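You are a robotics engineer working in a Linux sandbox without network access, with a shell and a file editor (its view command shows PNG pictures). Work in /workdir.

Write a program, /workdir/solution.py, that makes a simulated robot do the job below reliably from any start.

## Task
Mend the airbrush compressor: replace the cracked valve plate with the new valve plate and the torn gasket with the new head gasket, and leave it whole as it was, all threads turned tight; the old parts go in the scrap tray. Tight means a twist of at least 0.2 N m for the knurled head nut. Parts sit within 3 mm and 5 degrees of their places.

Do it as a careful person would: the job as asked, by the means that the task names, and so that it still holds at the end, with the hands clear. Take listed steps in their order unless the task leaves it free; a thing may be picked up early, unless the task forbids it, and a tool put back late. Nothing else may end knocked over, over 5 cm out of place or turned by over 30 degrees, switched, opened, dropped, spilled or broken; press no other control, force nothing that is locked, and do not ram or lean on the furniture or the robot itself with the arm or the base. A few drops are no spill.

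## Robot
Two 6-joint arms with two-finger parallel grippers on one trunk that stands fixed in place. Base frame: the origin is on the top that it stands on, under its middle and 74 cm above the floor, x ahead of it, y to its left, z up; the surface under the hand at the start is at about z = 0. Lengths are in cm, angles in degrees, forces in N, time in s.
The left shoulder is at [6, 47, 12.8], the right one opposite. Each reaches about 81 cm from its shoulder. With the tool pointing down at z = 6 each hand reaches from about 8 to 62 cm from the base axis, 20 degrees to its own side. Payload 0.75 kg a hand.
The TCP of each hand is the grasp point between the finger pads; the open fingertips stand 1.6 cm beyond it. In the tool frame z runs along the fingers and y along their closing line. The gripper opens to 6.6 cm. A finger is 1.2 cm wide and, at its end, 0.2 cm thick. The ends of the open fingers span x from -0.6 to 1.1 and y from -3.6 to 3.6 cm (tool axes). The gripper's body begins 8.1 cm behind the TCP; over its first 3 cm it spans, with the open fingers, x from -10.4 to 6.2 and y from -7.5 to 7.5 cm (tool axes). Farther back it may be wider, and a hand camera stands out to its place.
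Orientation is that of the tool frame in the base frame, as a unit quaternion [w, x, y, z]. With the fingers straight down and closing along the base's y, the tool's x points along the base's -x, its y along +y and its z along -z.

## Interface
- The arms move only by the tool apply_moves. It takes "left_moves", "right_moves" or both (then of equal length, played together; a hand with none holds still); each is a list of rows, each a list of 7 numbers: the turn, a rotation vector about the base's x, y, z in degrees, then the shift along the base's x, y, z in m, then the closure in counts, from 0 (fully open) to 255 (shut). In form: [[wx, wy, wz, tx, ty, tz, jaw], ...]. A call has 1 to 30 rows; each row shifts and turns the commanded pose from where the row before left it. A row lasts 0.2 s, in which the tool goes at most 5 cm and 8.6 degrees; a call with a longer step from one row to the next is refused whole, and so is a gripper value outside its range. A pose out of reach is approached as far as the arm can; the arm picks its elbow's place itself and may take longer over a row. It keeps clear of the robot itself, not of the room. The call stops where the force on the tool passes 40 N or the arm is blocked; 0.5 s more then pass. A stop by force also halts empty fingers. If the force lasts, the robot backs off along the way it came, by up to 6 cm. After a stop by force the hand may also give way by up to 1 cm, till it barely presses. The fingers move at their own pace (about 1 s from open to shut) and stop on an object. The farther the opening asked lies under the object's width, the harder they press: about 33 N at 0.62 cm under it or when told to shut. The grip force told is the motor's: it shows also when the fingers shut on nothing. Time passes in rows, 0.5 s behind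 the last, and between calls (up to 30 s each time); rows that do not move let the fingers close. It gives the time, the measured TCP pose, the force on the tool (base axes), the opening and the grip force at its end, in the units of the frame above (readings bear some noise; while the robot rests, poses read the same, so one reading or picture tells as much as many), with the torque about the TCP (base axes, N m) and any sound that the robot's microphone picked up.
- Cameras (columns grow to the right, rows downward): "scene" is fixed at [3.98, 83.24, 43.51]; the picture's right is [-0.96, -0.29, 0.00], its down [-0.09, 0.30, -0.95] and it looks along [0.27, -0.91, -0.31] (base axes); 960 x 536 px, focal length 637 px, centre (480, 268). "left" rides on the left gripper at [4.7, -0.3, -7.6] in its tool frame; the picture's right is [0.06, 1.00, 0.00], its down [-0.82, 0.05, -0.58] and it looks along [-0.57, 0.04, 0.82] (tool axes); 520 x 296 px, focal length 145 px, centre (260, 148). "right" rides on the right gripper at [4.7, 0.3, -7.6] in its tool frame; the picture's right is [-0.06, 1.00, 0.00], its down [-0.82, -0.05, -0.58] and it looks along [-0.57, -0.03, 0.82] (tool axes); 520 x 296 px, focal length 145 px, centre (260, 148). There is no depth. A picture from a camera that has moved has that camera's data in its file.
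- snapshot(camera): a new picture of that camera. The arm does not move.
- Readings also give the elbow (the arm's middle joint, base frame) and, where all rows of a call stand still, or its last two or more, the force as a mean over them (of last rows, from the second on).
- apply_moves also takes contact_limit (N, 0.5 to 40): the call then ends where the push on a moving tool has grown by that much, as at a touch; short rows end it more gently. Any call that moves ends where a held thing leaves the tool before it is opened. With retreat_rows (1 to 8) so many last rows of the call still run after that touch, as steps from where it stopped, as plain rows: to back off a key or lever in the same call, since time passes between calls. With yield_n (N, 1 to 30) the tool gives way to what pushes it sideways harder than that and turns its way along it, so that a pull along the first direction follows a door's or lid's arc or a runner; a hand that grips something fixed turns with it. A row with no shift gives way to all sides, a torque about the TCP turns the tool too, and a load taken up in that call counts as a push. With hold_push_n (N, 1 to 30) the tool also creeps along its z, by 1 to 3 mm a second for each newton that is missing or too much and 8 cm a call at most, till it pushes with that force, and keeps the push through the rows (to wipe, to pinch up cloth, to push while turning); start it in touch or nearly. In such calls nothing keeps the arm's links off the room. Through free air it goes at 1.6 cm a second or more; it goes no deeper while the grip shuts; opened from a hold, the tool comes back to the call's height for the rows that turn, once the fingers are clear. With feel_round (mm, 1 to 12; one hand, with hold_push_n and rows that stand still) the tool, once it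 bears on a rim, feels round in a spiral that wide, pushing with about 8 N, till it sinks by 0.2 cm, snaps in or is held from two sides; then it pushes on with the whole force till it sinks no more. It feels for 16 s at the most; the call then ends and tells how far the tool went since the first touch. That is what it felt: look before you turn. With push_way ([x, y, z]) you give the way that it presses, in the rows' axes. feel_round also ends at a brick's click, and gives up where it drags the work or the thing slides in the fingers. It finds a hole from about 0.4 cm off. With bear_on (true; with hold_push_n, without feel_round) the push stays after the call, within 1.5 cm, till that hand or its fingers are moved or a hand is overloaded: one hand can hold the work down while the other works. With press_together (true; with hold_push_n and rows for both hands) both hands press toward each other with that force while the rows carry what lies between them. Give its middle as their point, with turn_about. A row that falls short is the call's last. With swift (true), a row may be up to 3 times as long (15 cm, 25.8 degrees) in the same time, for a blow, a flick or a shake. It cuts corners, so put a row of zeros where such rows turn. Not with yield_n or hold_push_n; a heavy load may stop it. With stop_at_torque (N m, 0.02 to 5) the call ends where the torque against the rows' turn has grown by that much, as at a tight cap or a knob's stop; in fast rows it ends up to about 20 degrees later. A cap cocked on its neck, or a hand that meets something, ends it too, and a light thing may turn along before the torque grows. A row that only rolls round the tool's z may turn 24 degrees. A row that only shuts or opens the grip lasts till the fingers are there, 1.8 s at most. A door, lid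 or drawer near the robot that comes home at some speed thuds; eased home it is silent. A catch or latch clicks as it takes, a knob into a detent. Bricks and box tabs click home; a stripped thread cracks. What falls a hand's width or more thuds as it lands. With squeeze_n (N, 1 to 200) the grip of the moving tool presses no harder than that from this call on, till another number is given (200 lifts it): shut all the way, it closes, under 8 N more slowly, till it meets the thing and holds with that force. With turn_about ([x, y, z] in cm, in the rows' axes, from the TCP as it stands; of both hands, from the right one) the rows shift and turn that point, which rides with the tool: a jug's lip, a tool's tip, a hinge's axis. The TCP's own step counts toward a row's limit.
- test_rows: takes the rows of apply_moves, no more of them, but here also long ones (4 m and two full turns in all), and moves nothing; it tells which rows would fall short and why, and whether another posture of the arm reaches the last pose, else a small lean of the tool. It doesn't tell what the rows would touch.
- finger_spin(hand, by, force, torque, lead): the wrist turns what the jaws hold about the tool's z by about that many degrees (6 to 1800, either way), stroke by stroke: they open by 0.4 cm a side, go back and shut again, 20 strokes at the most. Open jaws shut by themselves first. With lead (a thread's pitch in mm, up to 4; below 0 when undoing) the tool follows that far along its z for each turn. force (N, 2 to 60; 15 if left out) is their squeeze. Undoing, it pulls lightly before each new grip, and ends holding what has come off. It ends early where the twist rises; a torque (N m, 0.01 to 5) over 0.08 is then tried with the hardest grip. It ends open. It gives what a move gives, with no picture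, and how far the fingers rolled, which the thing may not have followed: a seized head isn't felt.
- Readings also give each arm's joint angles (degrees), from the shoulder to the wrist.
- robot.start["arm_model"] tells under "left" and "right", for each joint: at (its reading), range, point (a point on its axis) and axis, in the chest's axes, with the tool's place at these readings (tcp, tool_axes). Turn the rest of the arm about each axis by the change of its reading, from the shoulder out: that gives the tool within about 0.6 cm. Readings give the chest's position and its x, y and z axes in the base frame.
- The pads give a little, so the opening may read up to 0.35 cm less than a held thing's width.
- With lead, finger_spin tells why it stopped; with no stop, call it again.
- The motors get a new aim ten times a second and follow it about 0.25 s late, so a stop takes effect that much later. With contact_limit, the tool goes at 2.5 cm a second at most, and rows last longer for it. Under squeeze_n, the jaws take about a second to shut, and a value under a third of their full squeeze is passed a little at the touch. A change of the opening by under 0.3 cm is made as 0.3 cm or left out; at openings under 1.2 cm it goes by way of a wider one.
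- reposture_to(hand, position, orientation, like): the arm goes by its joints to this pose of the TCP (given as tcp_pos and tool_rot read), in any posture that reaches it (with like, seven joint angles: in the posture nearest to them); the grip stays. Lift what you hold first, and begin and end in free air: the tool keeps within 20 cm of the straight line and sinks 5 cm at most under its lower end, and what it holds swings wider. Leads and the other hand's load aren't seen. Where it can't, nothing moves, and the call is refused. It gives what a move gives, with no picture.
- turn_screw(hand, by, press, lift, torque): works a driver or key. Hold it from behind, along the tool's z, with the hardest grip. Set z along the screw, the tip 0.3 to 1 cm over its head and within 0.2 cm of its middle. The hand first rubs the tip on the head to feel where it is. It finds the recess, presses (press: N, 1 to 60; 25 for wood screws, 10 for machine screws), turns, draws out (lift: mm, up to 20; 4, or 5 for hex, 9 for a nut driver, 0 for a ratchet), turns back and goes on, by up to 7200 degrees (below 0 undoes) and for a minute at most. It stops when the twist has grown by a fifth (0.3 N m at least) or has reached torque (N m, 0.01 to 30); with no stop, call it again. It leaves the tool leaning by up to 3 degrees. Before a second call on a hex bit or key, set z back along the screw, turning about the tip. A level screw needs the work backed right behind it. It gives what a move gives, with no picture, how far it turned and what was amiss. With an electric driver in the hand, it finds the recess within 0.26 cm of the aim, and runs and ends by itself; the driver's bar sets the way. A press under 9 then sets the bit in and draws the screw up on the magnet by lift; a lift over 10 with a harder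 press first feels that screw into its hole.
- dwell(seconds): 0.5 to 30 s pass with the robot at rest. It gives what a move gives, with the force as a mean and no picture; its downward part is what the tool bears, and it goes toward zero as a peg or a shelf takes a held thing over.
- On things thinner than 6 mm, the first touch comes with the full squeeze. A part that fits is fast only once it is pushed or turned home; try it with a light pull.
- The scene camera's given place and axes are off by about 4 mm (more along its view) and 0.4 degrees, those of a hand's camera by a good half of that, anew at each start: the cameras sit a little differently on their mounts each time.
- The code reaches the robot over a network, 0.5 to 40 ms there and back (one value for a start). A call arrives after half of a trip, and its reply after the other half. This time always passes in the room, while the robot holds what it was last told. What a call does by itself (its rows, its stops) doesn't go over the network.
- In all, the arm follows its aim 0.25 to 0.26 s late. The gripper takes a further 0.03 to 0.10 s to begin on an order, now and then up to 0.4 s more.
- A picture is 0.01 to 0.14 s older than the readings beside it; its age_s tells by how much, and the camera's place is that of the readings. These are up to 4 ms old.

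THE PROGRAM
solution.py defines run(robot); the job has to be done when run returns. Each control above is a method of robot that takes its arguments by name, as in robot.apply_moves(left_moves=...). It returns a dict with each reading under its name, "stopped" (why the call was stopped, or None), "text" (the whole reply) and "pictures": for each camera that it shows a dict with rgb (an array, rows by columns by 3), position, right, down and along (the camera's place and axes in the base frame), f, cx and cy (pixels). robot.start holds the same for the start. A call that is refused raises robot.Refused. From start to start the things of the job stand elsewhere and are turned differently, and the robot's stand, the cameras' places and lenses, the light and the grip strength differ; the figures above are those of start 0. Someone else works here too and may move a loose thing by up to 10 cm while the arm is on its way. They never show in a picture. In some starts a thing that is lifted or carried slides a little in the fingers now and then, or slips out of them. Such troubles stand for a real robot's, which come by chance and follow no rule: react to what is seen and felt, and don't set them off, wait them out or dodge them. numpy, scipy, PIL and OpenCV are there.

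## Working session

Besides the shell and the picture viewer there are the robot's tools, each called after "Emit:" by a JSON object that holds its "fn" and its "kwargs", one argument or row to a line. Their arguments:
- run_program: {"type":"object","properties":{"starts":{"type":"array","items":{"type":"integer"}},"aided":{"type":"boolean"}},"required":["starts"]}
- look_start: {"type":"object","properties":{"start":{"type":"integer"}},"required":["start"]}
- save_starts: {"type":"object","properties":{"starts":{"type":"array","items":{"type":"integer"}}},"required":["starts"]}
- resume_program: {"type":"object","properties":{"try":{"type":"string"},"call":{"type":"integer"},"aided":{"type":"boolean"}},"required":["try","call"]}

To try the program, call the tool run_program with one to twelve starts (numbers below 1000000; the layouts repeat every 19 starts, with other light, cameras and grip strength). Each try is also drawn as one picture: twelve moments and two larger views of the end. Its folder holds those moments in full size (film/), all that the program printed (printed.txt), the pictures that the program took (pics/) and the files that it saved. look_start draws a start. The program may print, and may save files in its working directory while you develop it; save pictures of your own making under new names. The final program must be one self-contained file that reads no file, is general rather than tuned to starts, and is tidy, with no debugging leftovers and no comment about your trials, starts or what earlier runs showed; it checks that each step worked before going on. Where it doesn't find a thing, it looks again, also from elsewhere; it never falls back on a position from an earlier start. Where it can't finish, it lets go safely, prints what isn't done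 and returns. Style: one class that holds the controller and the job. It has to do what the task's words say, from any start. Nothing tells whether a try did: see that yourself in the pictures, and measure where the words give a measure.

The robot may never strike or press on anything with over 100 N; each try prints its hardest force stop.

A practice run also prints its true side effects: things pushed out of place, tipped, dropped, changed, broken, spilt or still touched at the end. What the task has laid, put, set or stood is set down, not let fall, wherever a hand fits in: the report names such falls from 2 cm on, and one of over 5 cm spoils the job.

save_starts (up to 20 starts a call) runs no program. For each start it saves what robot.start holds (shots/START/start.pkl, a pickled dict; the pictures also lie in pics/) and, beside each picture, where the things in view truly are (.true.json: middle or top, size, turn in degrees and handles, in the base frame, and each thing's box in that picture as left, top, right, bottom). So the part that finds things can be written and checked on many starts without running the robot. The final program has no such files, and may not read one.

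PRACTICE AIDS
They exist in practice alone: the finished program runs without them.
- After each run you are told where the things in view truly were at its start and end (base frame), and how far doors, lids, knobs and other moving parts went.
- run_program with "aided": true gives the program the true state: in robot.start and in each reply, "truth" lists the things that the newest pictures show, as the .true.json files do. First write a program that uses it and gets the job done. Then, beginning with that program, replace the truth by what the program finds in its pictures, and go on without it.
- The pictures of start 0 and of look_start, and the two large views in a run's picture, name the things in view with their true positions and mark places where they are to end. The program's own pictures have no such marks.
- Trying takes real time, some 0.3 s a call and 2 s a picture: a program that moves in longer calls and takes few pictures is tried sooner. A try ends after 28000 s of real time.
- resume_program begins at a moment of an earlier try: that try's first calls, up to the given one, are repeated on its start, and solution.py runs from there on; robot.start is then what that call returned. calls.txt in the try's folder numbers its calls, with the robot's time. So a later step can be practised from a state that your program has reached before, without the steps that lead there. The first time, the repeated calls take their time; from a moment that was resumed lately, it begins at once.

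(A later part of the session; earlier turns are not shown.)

Emit:
{"fn": "run_program", "kwargs": {
  "starts": [57,58,59,60,61,62,63,64,65,70,72,75],
  "aided": true
}}

```text
start 57: the program ran to its end; ended at 1593 s after 1415 calls; force stops 0; side effects: none; picture: runs/030_start57/film.png
truly, at the start (base frame, cm): airbrush compressor middle [27.9, 3.1, 9.5], turned -106.0 degrees; valve plate middle [28.7, 27.9, 2.0], turned -94.0 degrees; head gasket middle [38.3, 27.3, 1.9], turned -94.0 degrees; cylinder head middle [29.3, 2.7, 14.2], turned -106.0 degrees; head cover middle [29.3, 2.7, 15.9], turned -106.0 degrees; knurled head nut middle [30.2, 5.6, 18.1], turned -106.0 degrees; knurled head nut middle [28.5, -0.3, 18.1], turned -106.0 degrees; torn gasket middle [29.3, 2.7, 12.8], turned -106.0 degrees; scrap tray inside top [35.2, -29.5, 0.4], turned -111.0 degrees; spares board middle [33.5, 27.6, 0.8], turned -94.0 degrees; scrap tray middle [35.2, -29.5, 1.3], turned -111.0 degrees
truly, at the end (base frame, cm): airbrush compressor middle [27.9, 3.1, 9.5], turned -106.0 degrees; head gasket middle [29.3, 2.8, 12.8], turned -106.0 degrees; cylinder head middle [29.3, 2.8, 14.2], turned -107.0 degrees; head cover middle [29.3, 2.8, 15.9], turned -106.0 degrees; knurled head nut middle [30.2, 5.6, 18.1], turned 28.0 degrees; knurled head nut middle [28.5, -0.3, 18.1], turned -88.0 degrees; cracked valve plate middle [31.7, -28.3, 0.8], turned 70.0 degrees; torn gasket middle [37.6, -30.5, 0.7], turned 70.0 degrees; scrap tray inside top [34.9, -29.4, 0.4], turned -111.0 degrees; polishing cloth middle [33.8, -52.4, 1.7], its own corners [[34.6, -53.3, 0.1], [39.1, -43.9, 0.1], [36.4, -45.2, 3.4], [26.4, -65.6, 0.1]],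 26% lying open; scrap tray middle [34.9, -29.4, 1.3], turned -111.0 degrees; spares board middle [33.2, 27.8, 0.8], turned -94.0 degrees
Once more: the cylinder head has moved.
Once more: the first nut sticks on the studs.
END 1415 1593.5 last step 16

start 58: the program ran to its end; ended at 1535 s after 1356 calls; force stops 0; side effects: none; picture: runs/030_start58/film.png
truly, at the start (base frame, cm): airbrush compressor middle [22.2, -2.4, 9.5], turned -121.0 degrees; valve plate middle [28.2, 26.9, 2.0], turned -80.0 degrees; head gasket middle [37.6, 28.5, 1.9], turned -80.0 degrees; cylinder head middle [23.5, -3.1, 14.2], turned -121.0 degrees; head cover middle [23.5, -3.1, 15.9], turned -121.0 degrees; spacer sleeve middle [25.0, -0.5, 16.9], turned -121.0 degrees; spacer sleeve middle [21.9, -5.8, 16.9], turned -121.0 degrees; knurled head nut middle [25.0, -0.5, 18.1], turned -121.0 degrees; knurled head nut middle [21.9, -5.8, 18.1], turned -121.0 degrees; cracked valve plate middle [23.5, -3.1, 12.2], turned -121.0 degrees; torn gasket middle [23.5, -3.1, 12.8], turned -121.0 degrees; scrap tray inside top [33.6, -28.1, 0.4], turned -87.0 degrees; scrap tray middle [33.6, -28.1, 1.3], turned -87.0 degrees; spares board middle [32.9, 27.7, 0.8], turned -80.0 degrees
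truly, at the end (base frame, cm): airbrush compressor middle [22.2, -2.4, 9.5], turned -121.0 degrees; valve plate middle [23.4, -3.0, 12.2], turned -121.0 degrees; head gasket middle [23.4, -3.0, 12.8], turned -121.0 degrees; cylinder head middle [23.4, -3.2, 14.2], turned -120.0 degrees; head cover middle [23.5, -3.3, 15.9], turned -121.0 degrees; spacer sleeve middle [25.0, -0.6, 16.9], turned -86.0 degrees; spacer sleeve middle [21.9, -5.9, 16.9], turned 117.0 degrees; knurled head nut middle [25.0, -0.5, 18.1], turned -79.0 degrees; knurled head nut middle [21.9, -5.8, 18.1], turned -179.0 degrees; cracked valve plate middle [36.3, -28.1, 0.8], turned -87.0 degrees; torn gasket middle [29.7, -28.5, 0.7], turned -87.0 degrees; scrap tray inside top [33.0, -28.1, 0.4], turned -87.0 degrees; polishing cloth middle [33.8, -52.4, 1.7], its own corners [[34.7, -53.3, 0.1], [39.2, -43.8, 0.1], [36.4, -45.2, 3.4], [26.4, -65.6, 0.1]], 26% lying open; scrap tray middle [33.0, -28.1, 1.3], turned -87.0 degrees; spares board middle [32.7, 27.8, 0.8], turned -80.0 degrees
END 1356 1535.4 last step 16

start 59: the program ran to its end; ended at 1498 s after 1285 calls; force stops 0; side effects: none; picture: runs/030_start59/film.png
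truly, at the start (base frame, cm): airbrush compressor middle [24.9, 0.2, 9.5], turned -126.0 degrees; valve plate middle [28.2, 25.5, 2.0], turned -84.0 degrees; head gasket middle [37.7, 26.4, 1.9], turned -84.0 degrees; cylinder head middle [26.2, -0.7, 14.2], turned -126.0 degrees; head cover middle [26.2, -0.7, 15.9], turned -126.0 degrees; spacer sleeve middle [24.4, -3.2, 16.9], turned -126.0 degrees; knurled head nut middle [28.0, 1.8, 18.1], turned -126.0 degrees; knurled head nut middle [24.4, -3.2, 18.1], turned -126.0 degrees; cracked valve plate middle [26.2, -0.7, 12.2], turned -126.0 degrees; torn gasket middle [26.2, -0.7, 12.8], turned -126.0 degrees; scrap tray inside top [30.9, -28.4, 0.4], turned -78.0 degrees; scrap tray middle [30.9, -28.4, 1.3], turned -78.0 degrees; spares board middle [32.9, 26.0, 0.8], turned -84.0 degrees; compressor leaflet middle [61.1, -2.1, 13.3], turned -92.0 degrees
truly, at the end (base frame, cm): airbrush compressor middle [24.9, 0.2, 9.5], turned -126.0 degrees; valve plate middle [26.2, -0.6, 12.2], turned -126.0 degrees; head gasket middle [26.2, -0.6, 12.8], turned -126.0 degrees; cylinder head middle [26.1, -0.8, 14.2], turned -126.0 degrees; head cover middle [26.2, -0.8, 15.9], turned -126.0 degrees; spacer sleeve middle [24.3, -3.3, 16.9], turned -23.0 degrees; knurled head nut middle [28.0, 1.8, 18.1], turned -150.0 degrees; knurled head nut middle [24.4, -3.2, 18.1], turned -139.0 degrees; cracked valve plate middle [33.9, -27.9, 0.8], turned -78.0 degrees; torn gasket middle [27.7, -29.1, 0.7], turned -79.0 degrees; scrap tray inside top [30.6, -28.5, 0.4], turned -78.0 degrees; polishing cloth middle [33.8, -52.4, 1.7], its own corners [[34.7, -53.3, 0.1], [39.2, -43.8, 0.1], [36.4, -45.2, 3.4], [26.4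, -65.6, 0.1]], 26% lying open; scrap tray middle [30.6, -28.5, 1.3], turned -78.0 degrees; spares board middle [32.6, 26.1, 0.8], turned -84.0 degrees
END 1285 1498.2 last step 16

start 60: the program ran to its end; ended at 1452 s after 1269 calls; force stops 0; side effects: none; picture: runs/030_start60/film.png
truly, at the start (base frame, cm): airbrush compressor middle [26.2, 1.9, 9.5], turned -78.0 degrees; valve plate middle [22.2, 25.9, 2.0], turned -86.0 degrees; head gasket middle [31.8, 26.5, 1.9], turned -86.0 degrees; cylinder head middle [27.7, 2.2, 14.2], turned -78.0 degrees; head cover middle [27.7, 2.2, 15.9], turned -78.0 degrees; spacer sleeve middle [27.1, 5.3, 16.9], turned -78.0 degrees; knurled head nut middle [27.1, 5.3, 18.1], turned -78.0 degrees; knurled head nut middle [28.4, -0.8, 18.1], turned -78.0 degrees; cracked valve plate middle [27.7, 2.2, 12.2], turned -78.0 degrees; torn gasket middle [27.7, 2.2, 12.8], turned -78.0 degrees; scrap tray inside top [25.5, -28.1, 0.4], turned -82.0 degrees; polishing cloth middle [28.8, -52.4, 1.7], its own corners [[29.6, -53.3, 0.1], [34.1, -43.9, 0.1], [31.4, -45.2, 3.4], [21.4, -65.6, 0.1]], 26% lying open; spares board middle [27.0, 26.2, 0.8], turned -86.0 degrees; scrap tray middle [25.5, -28.1, 1.3], turned -82.0 degrees; compressor leaflet middle [56.7, -2.3, 13.3], turned -94.0 degrees
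truly, at the end (base frame, cm): airbrush compressor middle [26.2, 1.9, 9.5], turned -78.0 degrees; valve plate middle [27.6, 2.3, 12.2], turned -78.0 degrees; head gasket middle [27.6, 2.3, 12.8], turned -78.0 degrees; cylinder head middle [27.6, 2.3, 14.2], turned -78.0 degrees; head cover middle [27.6, 2.3, 15.9], turned -78.0 degrees; spacer sleeve middle [27.0, 5.3, 16.9], turned -84.0 degrees; spacer sleeve middle [28.3, -0.8, 16.9], turned -81.0 degrees; knurled head nut middle [27.0, 5.3, 18.1], turned -93.0 degrees; knurled head nut middle [28.4, -0.8, 18.1], turned -60.0 degrees; cracked valve plate middle [21.8, -28.8, 0.8], turned 97.0 degrees; torn gasket middle [28.8, -27.6, 0.7], turned 98.0 degrees; scrap tray inside top [25.6, -28.1, 0.4], turned -83.0 degrees; polishing cloth middle [28.8, -52.4, 1.7], its own corners [[29.6, -53.3, 0.1], [34.1, -43.9, 0.1], [31.4, -45.2, 3.4], [21.4, -65.6, 0.1]], 26% lying open; scrap tray middle [25.6, -28.1, 1.3], turned -83.0 degrees; spares board middle [26.8, 26.3, 0.8], turned -86.0 degrees
END 1269 1451.9 last step 16

start 61: the program ran to its end; ended at 1539 s after 1278 calls; force stops 0; side effects: none; picture: runs/030_start61/film.png
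truly, at the start (base frame, cm): airbrush compressor middle [37.6, -6.1, 9.5], turned -96.0 degrees; valve plate middle [28.2, 21.4, 2.0], turned -103.0 degrees; head gasket middle [37.5, 19.3, 1.9], turned -103.0 degrees; cylinder head middle [39.1, -6.3, 14.2], turned -96.0 degrees; head cover middle [39.1, -6.3, 15.9], turned -96.0 degrees; knurled head nut middle [39.4, -3.2, 18.1], turned -96.0 degrees; knurled head nut middle [38.7, -9.4, 18.1], turned -96.0 degrees; cracked valve plate middle [39.1, -6.3, 12.2], turned -96.0 degrees; torn gasket middle [39.1, -6.3, 12.8], turned -96.0 degrees; scrap tray inside top [29.7, -32.2, 0.4], turned -94.0 degrees; scrap tray middle [29.7, -32.2, 1.3], turned -94.0 degrees; compressor leaflet middle [62.1, -4.2, 13.3], turned -89.0 degrees; spares board middle [32.9, 20.4, 0.8], turned -103.0 degrees
truly, at the end (base frame, cm): airbrush compressor middle [37.6, -6.1, 9.5], turned -96.0 degrees; valve plate middle [39.0, -6.4, 12.2], turned -96.0 degrees; head gasket middle [13.9, 16.5, 0.3], turned 24.0 degrees; cylinder head middle [23.2, -7.1, 1.1], turned -141.0 degrees; head cover middle [6.5, -23.5, 0.6], turned -96.0 degrees; spacer sleeve middle [14.1, -23.4, 0.6], turned -78.0 degrees; spacer sleeve middle [8.1, -16.0, 0.6], turned -29.0 degrees; knurled head nut middle [22.9, -16.4, 0.7], turned -76.0 degrees; knurled head nut middle [15.5, -16.2, 0.7], turned -64.0 degrees; cracked valve plate middle [33.1, -32.3, 0.8], turned -94.0 degrees; torn gasket middle [25.8, -32.3, 0.7], turned -95.0 degrees; scrap tray inside top [29.5, -32.1, 0.4], turned -94.0 degrees; polishing cloth middle [33.8, -57.4, 1.7], its own corners [[34.7, -58.3, 0.1], [39.2, -48.8, 0.1], [36.4, -50.2, 3.4], [26.4, -70.6, 0.1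]], 26% lying open; scrap tray middle [29.5, -32.1, 1.3], turned -94.0 degrees; spares board middle [32.7, 20.5, 0.8], turned -103.0 degrees
Once more: the first sleeve is not between the fingers.
Once more: something is in the way of the valve plate.
Once more: the valve plate is not free for the fingers.
Once more: something is in the way of the head gasket.
Once more: the head gasket is not free for the fingers.
Once more: the head gasket is not free for the fingers.
Once more: the head gasket is not free for the fingers.
Once more: the head gasket is not free for the fingers.
Once more: the head gasket is not free for the fingers.
Once more: the head gasket is not free for the fingers.
Once more: the head gasket is not free for the fingers.
Once more: the head gasket is not free for the fingers.
Once more: the head gasket is not free for the fingers.
Not done: fit the head gasket, fit the cylinder head, fit the head cover, fit the first sleeve, fit the second sleeve, screw the first nut tight, screw the second nut tight.
END 1278 1538.5 last step 10

start 62: the program ran to its end; ended at 1555 s after 1371 calls; force stops 0; side effects: none; picture: runs/030_start62/film.png
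truly, at the start (base frame, cm): airbrush compressor middle [30.3, 2.8, 9.5], turned -125.0 degrees; valve plate middle [29.3, 27.1, 2.0], turned -85.0 degrees; head gasket middle [38.9, 27.9, 1.9], turned -85.0 degrees; cylinder head middle [31.5, 1.9, 14.2], turned -125.0 degrees; head cover middle [31.5, 1.9, 15.9], turned -125.0 degrees; spacer sleeve middle [33.3, 4.4, 16.9], turned -125.0 degrees; spacer sleeve middle [29.7, -0.6, 16.9], turned -125.0 degrees; knurled head nut middle [33.3, 4.4, 18.1], turned -125.0 degrees; knurled head nut middle [29.7, -0.6, 18.1], turned -125.0 degrees; cracked valve plate middle [31.5, 1.9, 12.2], turned -125.0 degrees; torn gasket middle [31.5, 1.9, 12.8], turned -125.0 degrees; scrap tray inside top [34.9, -29.4, 0.4], turned -101.0 degrees; spares board middle [34.1, 27.5, 0.8], turned -85.0 degrees; scrap tray middle [34.9, -29.4, 1.3], turned -101.0 degrees
truly, at the end (base frame, cm): airbrush compressor middle [30.3, 2.8, 9.5], turned -125.0 degrees; valve plate middle [31.5, 2.0, 12.2], turned -125.0 degrees; head gasket middle [31.5, 2.0, 12.8], turned -125.0 degrees; cylinder head middle [31.5, 2.0, 14.2], turned -125.0 degrees; head cover middle [31.5, 2.0, 15.9], turned -125.0 degrees; spacer sleeve middle [33.3, 4.5, 16.9], turned -65.0 degrees; spacer sleeve middle [29.8, -0.6, 16.9], turned -45.0 degrees; knurled head nut middle [33.3, 4.4, 18.1], turned 128.0 degrees; knurled head nut middle [29.7, -0.6, 18.1], turned -178.0 degrees; cracked valve plate middle [37.8, -30.2, 0.8], turned -101.0 degrees; torn gasket middle [30.7, -28.6, 0.7], turned -102.0 degrees; scrap tray inside top [34.6, -29.5, 0.4], turned -102.0 degrees; polishing cloth middle [33.8, -52.4, 1.7], its own corners [[34.7, -53.3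, 0.1], [39.2, -43.8, 0.1], [36.4, -45.2, 3.4], [26.4, -65.6, 0.1]], 26% lying open; scrap tray middle [34.6, -29.5, 1.3], turned -102.0 degrees; spares board middle [33.9, 27.7, 0.8], turned -85.0 degrees
Once more: the first sleeve is not between the fingers.
Once more: the first sleeve is not seen.
END 1371 1554.6 last step 16

start 63: the program ran to its end; ended at 1592 s after 1364 calls; force stops 0; side effects: none; picture: runs/030_start63/film.png
truly, at the start (base frame, cm): airbrush compressor middle [28.6, -2.9, 9.5], turned -78.0 degrees; valve plate middle [24.0, 23.1, 2.0], turned -91.0 degrees; head gasket middle [33.6, 22.9, 1.9], turned -91.0 degrees; cylinder head middle [30.1, -2.6, 14.2], turned -78.0 degrees; head cover middle [30.1, -2.6, 15.9], turned -78.0 degrees; spacer sleeve middle [29.5, 0.4, 16.9], turned -78.0 degrees; spacer sleeve middle [30.7, -5.7, 16.9], turned -78.0 degrees; knurled head nut middle [29.5, 0.4, 18.1], turned -78.0 degrees; knurled head nut middle [30.7, -5.7, 18.1], turned -78.0 degrees; cracked valve plate middle [30.1, -2.6, 12.2], turned -78.0 degrees; torn gasket middle [30.1, -2.6, 12.8], turned -78.0 degrees; scrap tray inside top [28.4, -33.1, 0.4], turned -81.0 degrees; scrap tray middle [28.4, -33.1, 1.3], turned -81.0 degrees; compressor leaflet middle [57.6, -4.5, 13.3], turned -91.0 degrees; spares board middle [28.8, 23.0, 0.8], turned -91.0 degrees
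truly, at the end (base frame, cm): airbrush compressor middle [28.6, -2.9, 9.5], turned -78.0 degrees; valve plate middle [30.1, -2.6, 12.2], turned -78.0 degrees; head gasket middle [30.1, -2.7, 12.8], turned -78.0 degrees; cylinder head middle [30.1, -2.7, 14.2], turned -78.0 degrees; head cover middle [30.1, -2.6, 15.9], turned -78.0 degrees; spacer sleeve middle [29.4, 0.5, 16.9], turned -84.0 degrees; spacer sleeve middle [30.8, -5.7, 16.9], turned 173.0 degrees; knurled head nut middle [29.5, 0.4, 18.1], turned -101.0 degrees; knurled head nut middle [30.7, -5.7, 18.1], turned -25.0 degrees; cracked valve plate middle [24.7, -33.7, 0.8], turned 99.0 degrees; torn gasket middle [31.3, -32.6, 0.7], turned 99.0 degrees; scrap tray inside top [28.3, -33.1, 0.4], turned -81.0 degrees; scrap tray middle [28.3, -33.1, 1.3], turned -81.0 degrees; polishing cloth middle [28.8, -57.4, 1.7], its own corners [[29.7, -58.3, 0.1], [34.2, -48.8, 0.1], [31.4, -50.2, 3.4], [21.4, -70.6, 0.1]], 26% lying open; spares board middle [28.5, 23.1, 0.8], turned -91.0 degrees
Once more: the first nut has slipped out of the fingers.
END 1364 1591.6 last step 16

start 64: the program ran to its end; ended at 1631 s after 1419 calls; force stops 0; side effects: none; picture: runs/030_start64/film.png
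truly, at the start (base frame, cm): airbrush compressor middle [29.6, 7.9, 9.5], turned -133.0 degrees; valve plate middle [27.8, 36.3, 2.0], turned -91.0 degrees; head gasket middle [37.4, 36.2, 1.9], turned -91.0 degrees; cylinder head middle [30.7, 6.9, 14.2], turned -133.0 degrees; head cover middle [30.7, 6.9, 15.9], turned -133.0 degrees; spacer sleeve middle [32.8, 9.2, 16.9], turned -133.0 degrees; spacer sleeve middle [28.6, 4.6, 16.9], turned -133.0 degrees; knurled head nut middle [32.8, 9.2, 18.1], turned -133.0 degrees; knurled head nut middle [28.6, 4.6, 18.1], turned -133.0 degrees; cracked valve plate middle [30.7, 6.9, 12.2], turned -133.0 degrees; torn gasket middle [30.7, 6.9, 12.8], turned -133.0 degrees; scrap tray inside top [31.4, -17.5, 0.4], turned -85.0 degrees; polishing cloth middle [33.8, -42.4, 1.7], its own corners [[34.6, -43.3, 0.1], [39.1, -33.9, 0.1], [36.4, -35.2, 3.4], [26.4, -55.6, 0.1]], 26% lying open; folded t-shirt middle [14.1, -70.3, 3.1], turned -89.0 degrees; spares board middle [32.6, 36.3, 0.8], turned -91.0 degrees; folded t-shirt middle [14.9, -69.8, 1.0], turned -91.0 degrees
truly, at the end (base frame, cm): airbrush compressor middle [29.6, 7.9, 9.5], turned -133.0 degrees; valve plate middle [30.7, 7.0, 12.2], turned -133.0 degrees; head gasket middle [30.7, 7.0, 12.8], turned -133.0 degrees; cylinder head middle [30.7, 7.0, 14.2], turned -133.0 degrees; head cover middle [30.8, 7.0, 15.9], turned -133.0 degrees; spacer sleeve middle [32.8, 9.2, 16.9], turned -178.0 degrees; spacer sleeve middle [28.6, 4.7, 16.9], turned -130.0 degrees; knurled head nut middle [32.8, 9.2, 18.1], turned 102.0 degrees; knurled head nut middle [28.6, 4.6, 18.1], turned 171.0 degrees; cracked valve plate middle [34.7, -17.2, 0.8], turned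 -86.0 degrees; torn gasket middle [28.2, -17.7, 0.7], turned -85.0 degrees; scrap tray inside top [31.4, -17.5, 0.4], turned -85.0 degrees; polishing cloth middle [33.8, -42.4, 1.7], its own corners [[34.6, -43.3, 0.1], [39.1, -33.9, 0.1], [36.4, -35.2, 3.4], [26.4, -55.6, 0.1]], 26% lying open; spares board middle [32.3, 36.4, 0.8], turned -91.0 degrees; scrap tray middle [31.4, -17.5, 1.3], turned -85.0 degrees; folded t-shirt middle [14.1, -70.3, 3.1], turned -89.0 degrees
END 1419 1630.8 last step 16

start 65: the program ran to its end; ended at 1511 s after 1303 calls; force stops 0; side effects: none; picture: runs/030_start65/film.png
truly, at the start (base frame, cm): airbrush compressor middle [22.9, 0.8, 9.5], turned -111.0 degrees; valve plate middle [27.8, 28.4, 2.0], turned -101.0 degrees; head gasket middle [37.2, 26.6, 1.9], turned -101.0 degrees; cylinder head middle [24.3, 0.3, 14.2], turned -111.0 degrees; head cover middle [24.3, 0.3, 15.9], turned -111.0 degrees; knurled head nut middle [25.4, 3.2, 18.1], turned -111.0 degrees; knurled head nut middle [23.2, -2.6, 18.1], turned -111.0 degrees; cracked valve plate middle [24.3, 0.3, 12.2], turned -111.0 degrees; torn gasket middle [24.3, 0.3, 12.8], turned -111.0 degrees; scrap tray inside top [34.8, -29.7, 0.4], turned -83.0 degrees; spares board middle [32.5, 27.5, 0.8], turned -101.0 degrees; scrap tray middle [34.8, -29.7, 1.3], turned -83.0 degrees
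truly, at the end (base frame, cm): airbrush compressor middle [22.9, 0.8, 9.5], turned -111.0 degrees; head gasket middle [24.3, 0.4, 12.8], turned -111.0 degrees; cylinder head middle [24.3, 0.4, 14.2], turned -111.0 degrees; head cover middle [24.3, 0.4, 15.9], turned -111.0 degrees; spacer sleeve middle [23.1, -2.6, 16.9], turned -112.0 degrees; knurled head nut middle [25.4, 3.2, 18.1], turned -150.0 degrees; knurled head nut middle [23.2, -2.6, 18.1], turned -152.0 degrees; cracked valve plate middle [37.3, -29.5, 0.8], turned -83.0 degrees; torn gasket middle [31.1, -30.1, 0.7], turned -84.0 degrees; scrap tray inside top [34.2, -29.8, 0.4], turned -84.0 degrees; polishing cloth middle [33.8, -52.4, 1.7], its own corners [[34.7, -53.3, 0.1], [39.2, -43.8, 0.1], [36.4, -45.2, 3.4], [26.4, -65.6, 0.1]], 26% lying open; scrap tray middle [34.2, -29.8, 1.3], turned -84.0 degrees; spares board middle [32.2, 27.7, 0.8], turned -101.0 degrees
END 1303 1511.3 last step 16

start 70: the program ran to its end; ended at 421 s after 289 calls; force stops 0; side effects: none; picture: runs/030_start70/film.png
truly, at the start (base frame, cm): airbrush compressor middle [36.9, -4.4, 9.5], turned -96.0 degrees; valve plate middle [27.8, 20.6, 2.0], turned -98.0 degrees; head gasket middle [37.3, 19.2, 1.9], turned -98.0 degrees; cylinder head middle [38.4, -4.6, 14.2], turned -96.0 degrees; head cover middle [38.4, -4.6, 15.9], turned -96.0 degrees; spacer sleeve middle [38.7, -1.5, 16.9], turned -96.0 degrees; spacer sleeve middle [38.1, -7.7, 16.9], turned -96.0 degrees; knurled head nut middle [38.7, -1.5, 18.1], turned -96.0 degrees; knurled head nut middle [38.1, -7.7, 18.1], turned -96.0 degrees; cracked valve plate middle [38.4, -4.6, 12.2], turned -96.0 degrees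; torn gasket middle [38.4, -4.6, 12.8], turned -96.0 degrees; scrap tray inside top [34.1, -32.4, 0.4], turned -104.0 degrees; scrap tray middle [34.1, -32.4, 1.3], turned -104.0 degrees; spares board middle [32.5, 19.9, 0.8], turned -98.0 degrees; compressor leaflet middle [60.6, -6.6, 13.3], turned -94.0 degrees
truly, at the end (base frame, cm): airbrush compressor middle [35.5, -3.9, 9.5], turned -66.0 degrees; valve plate middle [27.8, 20.6, 2.0], turned -98.0 degrees; head gasket middle [37.3, 19.2, 1.9], turned -98.0 degrees; cylinder head middle [36.9, -3.3, 14.2], turned -66.0 degrees; head cover middle [36.9, -3.3, 15.9], turned -66.0 degrees; spacer sleeve middle [35.6, -0.5, 16.9], turned -64.0 degrees; spacer sleeve middle [38.2, -6.2, 16.9], turned -66.0 degrees; knurled head nut middle [35.6, -0.5, 18.2], turned -100.0 degrees; knurled head nut middle [38.1, -6.2, 18.1], turned -56.0 degrees; cracked valve plate middle [36.9, -3.3, 12.2], turned -66.0 degrees; torn gasket middle [36.9, -3.3, 12.8], turned -66.0 degrees; scrap tray inside top [34.1, -32.4, 0.4], turned -104.0 degrees; polishing cloth middle [33.8, -57.4, 1.7], its own corners [[34.7, -58.3, 0.1], [39.2, -48.8, 0.1], [36.4, -50.2, 3.4], [26.4, -70.6, 0.1]], 26% lying open; scrap tray middle [34.1, -32.4, 1.3], turned -104.0 degrees; spares board middle [32.5, 19.9, 0.8], turned -98.0 degrees
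Once more: the first nut is not between the fingers.
Once more: the first nut does not come off.
Once more: the first nut does not come off.
Once more: the first nut does not come off.
Once more: the first nut does not come off.
Once more: the first nut does not come off.
Once more: the first nut does not come off.
Once more: the first nut is not seen.
Once more: the first nut has slipped out of the fingers.
Once more: the first nut is not seen.
Not done: take the first nut off, take the second nut off, take the first sleeve off, take the second sleeve off, take the head cover off, take the cylinder head off, scrap the torn gasket, scrap the cracked plate, fit the valve plate, fit the head gasket, fit the cylinder head, fit the head cover, fit the first sleeve, fit the second sleeve, screw the first nut tight, screw the second nut tight.
END 289 420.9 last step 1

start 72: the program ran to its end; ended at 1608 s after 1404 calls; force stops 0; side effects: none; picture: runs/030_start72/film.png
truly, at the start (base frame, cm): airbrush compressor middle [30.3, 6.1, 9.5], turned -34.0 degrees; valve plate middle [27.2, 31.2, 2.0], turned -76.0 degrees; head gasket middle [36.5, 33.5, 1.9], turned -76.0 degrees; cylinder head middle [31.1, 7.4, 14.2], turned -34.0 degrees; head cover middle [31.1, 7.4, 15.9], turned -34.0 degrees; spacer sleeve middle [28.5, 9.1, 16.9], turned -34.0 degrees; spacer sleeve middle [33.7, 5.6, 16.9], turned -34.0 degrees; knurled head nut middle [28.5, 9.1, 18.1], turned -34.0 degrees; knurled head nut middle [33.7, 5.6, 18.1], turned -34.0 degrees; cracked valve plate middle [31.1, 7.4, 12.2], turned -34.0 degrees; torn gasket middle [31.1, 7.4, 12.8], turned -34.0 degrees; scrap tray inside top [31.8, -24.3, 0.4], turned -110.0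 degrees; polishing cloth middle [33.8, -47.4, 1.7], its own corners [[34.6, -48.3, 0.1], [39.1, -38.9, 0.1], [36.4, -40.2, 3.4], [26.4, -60.6, 0.1]], 26% lying open; spares board middle [31.8, 32.4, 0.8], turned -76.0 degrees; scrap tray middle [31.8, -24.3, 1.3], turned -110.0 degrees; compressor leaflet middle [60.9, 5.2, 13.3], turned -90.0 degrees
truly, at the end (base frame, cm): airbrush compressor middle [30.3, 6.1, 9.5], turned -34.0 degrees; valve plate middle [31.1, 7.5, 12.2], turned -33.0 degrees; head gasket middle [31.1, 7.5, 12.8], turned -34.0 degrees; cylinder head middle [31.1, 7.5, 14.2], turned -34.0 degrees; head cover middle [31.0, 7.4, 15.9], turned -35.0 degrees; spacer sleeve middle [28.5, 9.2, 16.9], turned -39.0 degrees; spacer sleeve middle [33.6, 5.6, 16.9], turned -35.0 degrees; knurled head nut middle [28.5, 9.1, 18.1], turned -36.0 degrees; knurled head nut middle [33.7, 5.7, 18.1], turned -160.0 degrees; cracked valve plate middle [28.4, -23.4, 0.8], turned 70.0 degrees; torn gasket middle [34.7, -25.6, 0.7], turned 70.0 degrees; scrap tray inside top [31.8, -24.3, 0.4], turned -110.0 degrees; polishing cloth middle [33.8, -47.4, 1.7], its own corners [[34.6, -48.3, 0.1], [39.1, -38.9, 0.1], [36.4, -40.2, 3.4], [26.4, -60.6, 0.1]], 26% lying open; spares board middle [31.6, 32.5, 0.8], turned -76.0 degrees; scrap tray middle [31.8, -24.3, 1.3], turned -110.0 degrees; folded t-shirt middle [14.1, -75.3, 3.1], turned -89.0 degrees
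END 1404 1608.2 last step 16

start 75: the program ran to its end; ended at 2521 s after 2166 calls; force stops 0; side effects: none; picture: runs/030_start75/film.png
truly, at the start (base frame, cm): airbrush compressor middle [27.0, 7.5, 9.5], turned -98.0 degrees; valve plate middle [29.4, 32.2, 2.0], turned -88.0 degrees; head gasket middle [39.0, 32.6, 1.9], turned -88.0 degrees; cylinder head middle [28.5, 7.3, 14.2], turned -98.0 degrees; head cover middle [28.5, 7.3, 15.9], turned -98.0 degrees; spacer sleeve middle [28.9, 10.3, 16.9], turned -98.0 degrees; spacer sleeve middle [28.1, 4.2, 16.9], turned -98.0 degrees; knurled head nut middle [28.9, 10.3, 18.1], turned -98.0 degrees; knurled head nut middle [28.1, 4.2, 18.1], turned -98.0 degrees; cracked valve plate middle [28.5, 7.3, 12.2], turned -98.0 degrees; torn gasket middle [28.5, 7.3, 12.8], turned -98.0 degrees; scrap tray inside top [31.3, -24.2, 0.4], turned -118.0 degrees; polishing cloth middle [33.8, -47.4, 1.7], its own corners [[34.6, -48.3, 0.1], [39.1, -38.9, 0.1], [36.4, -40.2, 3.4], [26.4, -60.6, 0.1]], 26% lying open; spares board middle [34.2, 32.4, 0.8], turned -88.0 degrees; scrap tray middle [31.3, -24.2, 1.3], turned -118.0 degrees; compressor leaflet middle [62.4, 6.1, 13.3], turned -88.0 degrees
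truly, at the end (base frame, cm): airbrush compressor middle [26.9, 7.5, 9.5], turned -98.0 degrees; valve plate middle [28.4, 7.4, 12.2], turned -99.0 degrees; head gasket middle [28.4, 7.4, 12.8], turned -99.0 degrees; cylinder head middle [28.4, 7.4, 14.2], turned -99.0 degrees; head cover middle [28.4, 7.4, 15.9], turned -99.0 degrees; spacer sleeve middle [28.8, 10.4, 16.9], turned -99.0 degrees; spacer sleeve middle [27.9, 4.2, 16.9], turned 138.0 degrees; knurled head nut middle [28.8, 10.3, 18.1], turned -177.0 degrees; knurled head nut middle [28.0, 4.2, 18.1], turned -101.0 degrees; cracked valve plate middle [27.8, -22.5, 0.8], turned 62.0 degrees; torn gasket middle [33.6, -25.8, 0.7], turned 62.0 degrees; scrap tray inside top [31.2, -24.3, 0.4], turned -119.0 degrees; polishing cloth middle [33.8, -47.4, 1.7], its own corners [[34.6, -48.3, 0.1], [39.1, -38.9, 0.1], [36.4, -40.2, 3.4], [26.4, -60.6, 0.1]], 26% lying open; spares board middle [33.9, 32.5, 0.8], turned -88.0 degrees; scrap tray middle [31.2, -24.3, 1.3], turned -119.0 degrees; folded t-shirt middle [14.1, -75.3, 3.1], turned -89.0 degrees
Once more: the second nut has slipped out of the fingers.
Once more: the second nut is not free for the fingers.
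Once more: the second nut does not get tight this way up.
Once more: the second nut has been left to topple.
Once more: the second nut has been left to topple.
Once more: the second nut has slipped out of the fingers.
Once more: the second nut has been left to topple.
END 2166 2521.5 last step 16
```

```bash
cd /workdir/w; cut -c1-210 ../runs/030_start70/trace.txt | sed -n '/STEP 1 /,$p' | head -90
```

```text
STEP 1 take the first nut off call 38 time 58.0
  travel 39 right [  38.59   -1.22   22.54    6.11   -4.35 -160.  ] miss [ 0.07 -0.39  0.51] [ 4.22 -3.1  -0.03]
  sight 40 compressor  True 0.6 1 chg [ 0.09 -0.1   0.    0.    0.    0.11] off [-0.22 -0.14  0.94]
  lower 46 calls 6 until 1.90 got 1.62 miss [0.04 0.09] [ 2.52 -1.9  -0.06] F [3.2, 7.3, 4.2]
  sight 47 compressor  True 0.61 1 chg [-0.01  0.01  0.    0.    0.    0.  ] off [-0.23 -0.13  0.94]
  lower 52 calls 5 until 0.00 got -0.26 miss [0.08 0.08] [ 0.21  0.07 -0.12] F [5.7, 8.5, 3.2]
  settle 57 calls 5 [0.08 0.08] [0.13 0.12] dz 0.04
  shut 58 first nut 2.35 33.4
  settle 70 calls 8 [-0.56  0.11] [-0.41  0.31] dz 0.52
  shut 71 first nut 2.38 13.0
REPLY 79 stopped in row 2 (right hand): the arm was blocked (hand on something outside); the commanded pose is now the measured one []
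  settle 82 calls 8 [ 2.71 -1.7 ] [ 1.8  -1.26] dz 0.71
  shut 84 first nut 0.0 0.1
>> Once more: the first nut is not between the fingers.
  travel 86 right [34.3  -7.19 25.    0.    0.    0.  ] miss [0.25 0.1  0.16] [-0.5  -0.02 -0.71]
  sight 87 compressor  False 0.11 4 chg [0. 0. 0. 0. 0. 0.] 
  travel 88 right [34.3  -7.19 25.    0.    0.   70.  ] miss [0.18 0.08 0.18] [-0.3   0.01 -0.65]
  sight 89 compressor  False 0.07 4 chg [0. 0. 0. 0. 0. 0.] 
  travel 90 right [ 34.3   -7.19  25.     0.     0.   -70.  ] miss [-0.06 -0.05  0.9 ] [-0.07  0.02  0.48]
  sight 91 compressor  False 0.13 4 chg [0. 0. 0. 0. 0. 0.] 
  identify 91 first nut True 0.44 guess [38.54 -1.22 19.  ] astray tilt 0 axis 0 ERR [-0.13 -0.11  0.25] true [37.9, -0.2, 18.2] yaw -101.0 tilt 0
STEP 1 take the first nut off call 91 time 141.6
 route first nut park right park lean 16 to [ 22.5 -16.    0. ] 62 tip 0 cpu 0.0
  travel 92 right [37.4  -0.36 22.75 13.27 -8.94  0.  ] miss [ 0.06 -0.17  0.72] [ 0.44 -0.67 -0.65]
  sight 93 first nut astray True 0.45 4 chg [ 0.06 -0.   -0.01 -0.   -0.   -0.  ] ERR [-0.1  -0.07  0.24] true [37.9, -0.2, 18.2] yaw -101.0 tilt 0
  lower 96 calls 3 until 2.20 got 1.88 miss [-0.14  0.15] [-0.31 -0.09  0.32] F [4.7, 6.7, 3.7]
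  sight 97 first nut astray True 0.5 4 chg [-0.    0.    0.02 -0.01 -0.   -0.  ] ERR [-0.1  -0.07  0.26] true [37.9, -0.2, 18.2] yaw -101.0 tilt 0
  lower 101 calls 4 until -0.40 got -0.44 miss [-0.02 -0.05] [-0.77  0.71  0.39] F [8.1, 13.1, 3.7]
  shut 102 first nut 2.32 32.8
  lift 105 calls 3 False [-0.34  0.02  0.04] F [-10.7, -12.6, -20.7]
  lower 105 calls 0 until 0.00 got -0.40 miss [-0.39 -0.21] [-3.08  2.35  0.18] F [-10.7, -12.6, -20.7]
>> Once more: the first nut does not come off.
STEP 1 take the first nut off call 106 time 157.5
 route first nut park right park lean 16 to [ 22.5 -16.    0. ] 62 tip 0 cpu 0.0
  travel 107 right [37.43 -0.32 22.75 13.27 -8.95  0.  ] miss [ 0.21  0.06 -0.64] [-0.58  0.06 -0.08]
  sight 108 first nut astray True 0.53 4 chg [-0.24  0.27 -0.02 -0.01  0.    0.  ] ERR [-0.16 -0.11  0.24] true [37.6, -0.2, 18.2] yaw -101.0 tilt 0
  lower 109 calls 1 until 2.20 got 2.10 miss [-0.06  0.14] [-0.8   0.18  0.04] F [9.3, 12.8, 4.6]
  sight 110 first nut astray True 0.51 4 chg [ 0.05 -0.03 -0.01 -0.01  0.   -0.  ] ERR [-0.1  -0.08  0.23] true [37.6, -0.2, 18.2] yaw -101.0 tilt 0
  lower 118 calls 8 until -0.40 got -0.45 miss [-0.17  0.12] [-0.13 -0.12  0.22] F [7.4, 11.5, 3.4]
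  settle 119 calls 1 [-0.17  0.12] [-0.06 -0.03] dz -0.01
  shut 120 first nut 2.32 33.0
  lift 123 calls 3 False [-0.4  -0.02  0.05] F [-4.0, -2.9, -17.5]
  lower 123 calls 0 until 0.00 got -0.48 miss [-0.39 -0.08] [-1.64  1.15  0.46] F [-4.0, -2.9, -17.5]
>> Once more: the first nut does not come off.
STEP 1 take the first nut off call 124 time 173.5
 route first nut park right park lean 16 to [ 22.5 -16.    0. ] 62 tip 0 cpu 0.0
  travel 125 right [37.13 -0.34 22.75 13.29 -8.9   0.  ] miss [-0.05 -0.35  0.16] [ 0.17 -0.59 -0.17]
  sight 126 first nut astray True 0.5 4 chg [-0.25  0.34 -0.   -0.   -0.   -0.  ] ERR [-0.02  0.    0.22] true [37.1, -0.3, 18.2] yaw -101.0 tilt 0
  lower 128 calls 2 until 2.20 got 2.12 miss [-0.07  0.19] [-0.15  0.39  0.04] F [5.2, 6.8, 4.0]
  sight 129 first nut astray True 0.51 4 chg [-0.01 -0.01  0.02 -0.01 -0.   -0.  ] ERR [-0.02 -0.01  0.24] true [37.1, -0.3, 18.2] yaw -101.0 tilt 0
  lower 135 calls 6 until -0.40 got -0.36 miss [-0.04 -0.06] [-1.23  0.84  0.13] F [8.1, 11.9, 3.0]
  shut 136 first nut 2.32 33.2
  lift 139 calls 3 False [-0.48 -0.04  0.03] F [-6.5, -5.6, -21.9]
  lower 139 calls 0 until 0.00 got -0.33 miss [-0.46 -0.11] [-2.22  1.87  0.54] F [-6.5, -5.6, -21.9]
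>> Once more: the first nut does not come off.
STEP 1 take the first nut off call 140 time 187.5
 route first nut park right park lean 16 to [ 22.5 -16.    0. ] 62 tip 0 cpu 0.0
  travel 141 right [36.71 -0.38 22.75 13.34 -8.83  0.  ] miss [ 0.09 -0.26 -0.21] [-0.18 -0.01 -0.2 ]
  sight 142 first nut astray True 0.5 4 chg [-0.31  0.37  0.   -0.    0.   -0.  ] ERR [-0.1  -0.06  0.25] true [36.7, -0.3, 18.2] yaw -100.0 tilt 0
  lower 144 calls 2 until 2.20 got 1.87 miss [-0.01  0.17] [-0.84 -0.14  0.07] F [9.3, 12.3, 4.6]
  sight 145 first nut astray True 0.51 4 chg [ 0.01  0.02 -0.03 -0.    0.   -0.  ] ERR [-0.11 -0.04  0.22] true [36.7, -0.3, 18.2] yaw -100.0 tilt 0
  lower 153 calls 8 until -0.40 got -0.33 miss [0.03 0.02] [ 0.45 -0.1   0.12] F [6.7, 9.9, 3.3]
  shut 154 first nut 2.32 33.0
  lift 157 calls 3 False [-0.43 -0.05  0.06] F [-1.3, 0.2, -14.2]
  lower 157 calls 0 until 0.00 got -0.27 miss [-0.36 -0.08] [-1.02  1.03  0.77] F [-1.3, 0.2, -14.2]
>> Once more: the first nut does not come off.
STEP 1 take the first nut off call 158 time 203.3
 route first nut park right park lean 12 to [ 22.5 -16.    0. ] 62 tip 0 cpu 0.0
  travel 159 right [36.28 -0.33 22.74 10.04 -6.56  0.  ] miss [ 0.11 -0.31  0.23] [ 0.04 -0.68 -0.28]
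  sight 160 first nut astray True 0.57 4 chg [-0.28  0.32  0.01  0.    0.   -0.  ] ERR [-0.04  0.01  0.22] true [36.2, -0.4, 18.2] yaw -100.0 tilt 0
  lower 162 calls 2 until 2.20 got 1.87 miss [0.05 0.16] [-0.43  0.2   0.27] F [6.0, 10.5, 5.2]
  sight 163 first nut astray True 0.58 4 chg [-0.02 -0.01  0.    0.    0.   -0.  ] ERR [-0.04 -0.02  0.23] true [36.2, -0.4, 18.2] yaw -100.0 tilt 0
  lower 171 calls 8 until -0.40 got -0.50 miss [-0.01  0.02] [-0.76  0.54  0.21] F [7.6, 12.4, 4.3]
  shut 172 first nut 2.32 33.1
  lift 175 calls 3 False [-0.34 -0.05  0.03] F [-7.8, -8.9, -24.0]
  lower 175 calls 0 until 0.00 got -0.59 miss [-0.34 -0.12] [-2.2  1.7  0.5] F [-7.8, -8.9, -24.0]
>> Once more: the first nut does not come off.
STEP 1 take the first nut off call 176 time 219.1
 route first nut park right park lean 12 to [ 22.5 -16.    0. ] 62 tip 0 cpu 0.0
  travel 177 right [35.85 -0.42 22.74 10.07 -6.5   0.  ] miss [-0.09 -0.22  0.18] [ 0.19 -0.37  0.07]
  sight 178 first nut astray True 0.47 4 chg [-0.2   0.28 -0.01 -0.    0.   -0.  ] ERR [-0.08 -0.03  0.22] true [35.9, -0.4, 18.2] yaw -100.0 tilt 0
  lower 181 calls 3 until 2.20 got 1.86 miss [-0.03  0.11] [-0.58 -0.02  0.04] F [7.3, 9.3, 3.7]
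  sight 182 first nut astray True 0.52 4 chg [-0.07  0.01 -0.06 -0.    0.01  0.  ] ERR [-0.12 -0.08  0.16] true [35.9, -0.4, 18.2] yaw -100.0 tilt 0
  lower 189 calls 7 until -0.40 got -0.37 miss [-0.08  0.06] [0.07 0.21 0.09] F [6.9, 12.6, 3.6]
  shut 190 first nut 2.32 32.8
  lift 193 calls 3 False [-0.27 -0.01  0.05] F [-9.9, -13.8, -27.6]
  lower 193 calls 0 until 0.00 got -0.33 miss [-0.28 -0.16] [-2.4   1.84  0.18] F [-9.9, -13.8, -27.6]
>> Once more: the first nut does not come off.
STEP 1 take the first nut off call 194 time 234.9
 route first nut park left park lean 16 to [16.5 17.   0. ] -71 tip 0 cpu 0.1
```

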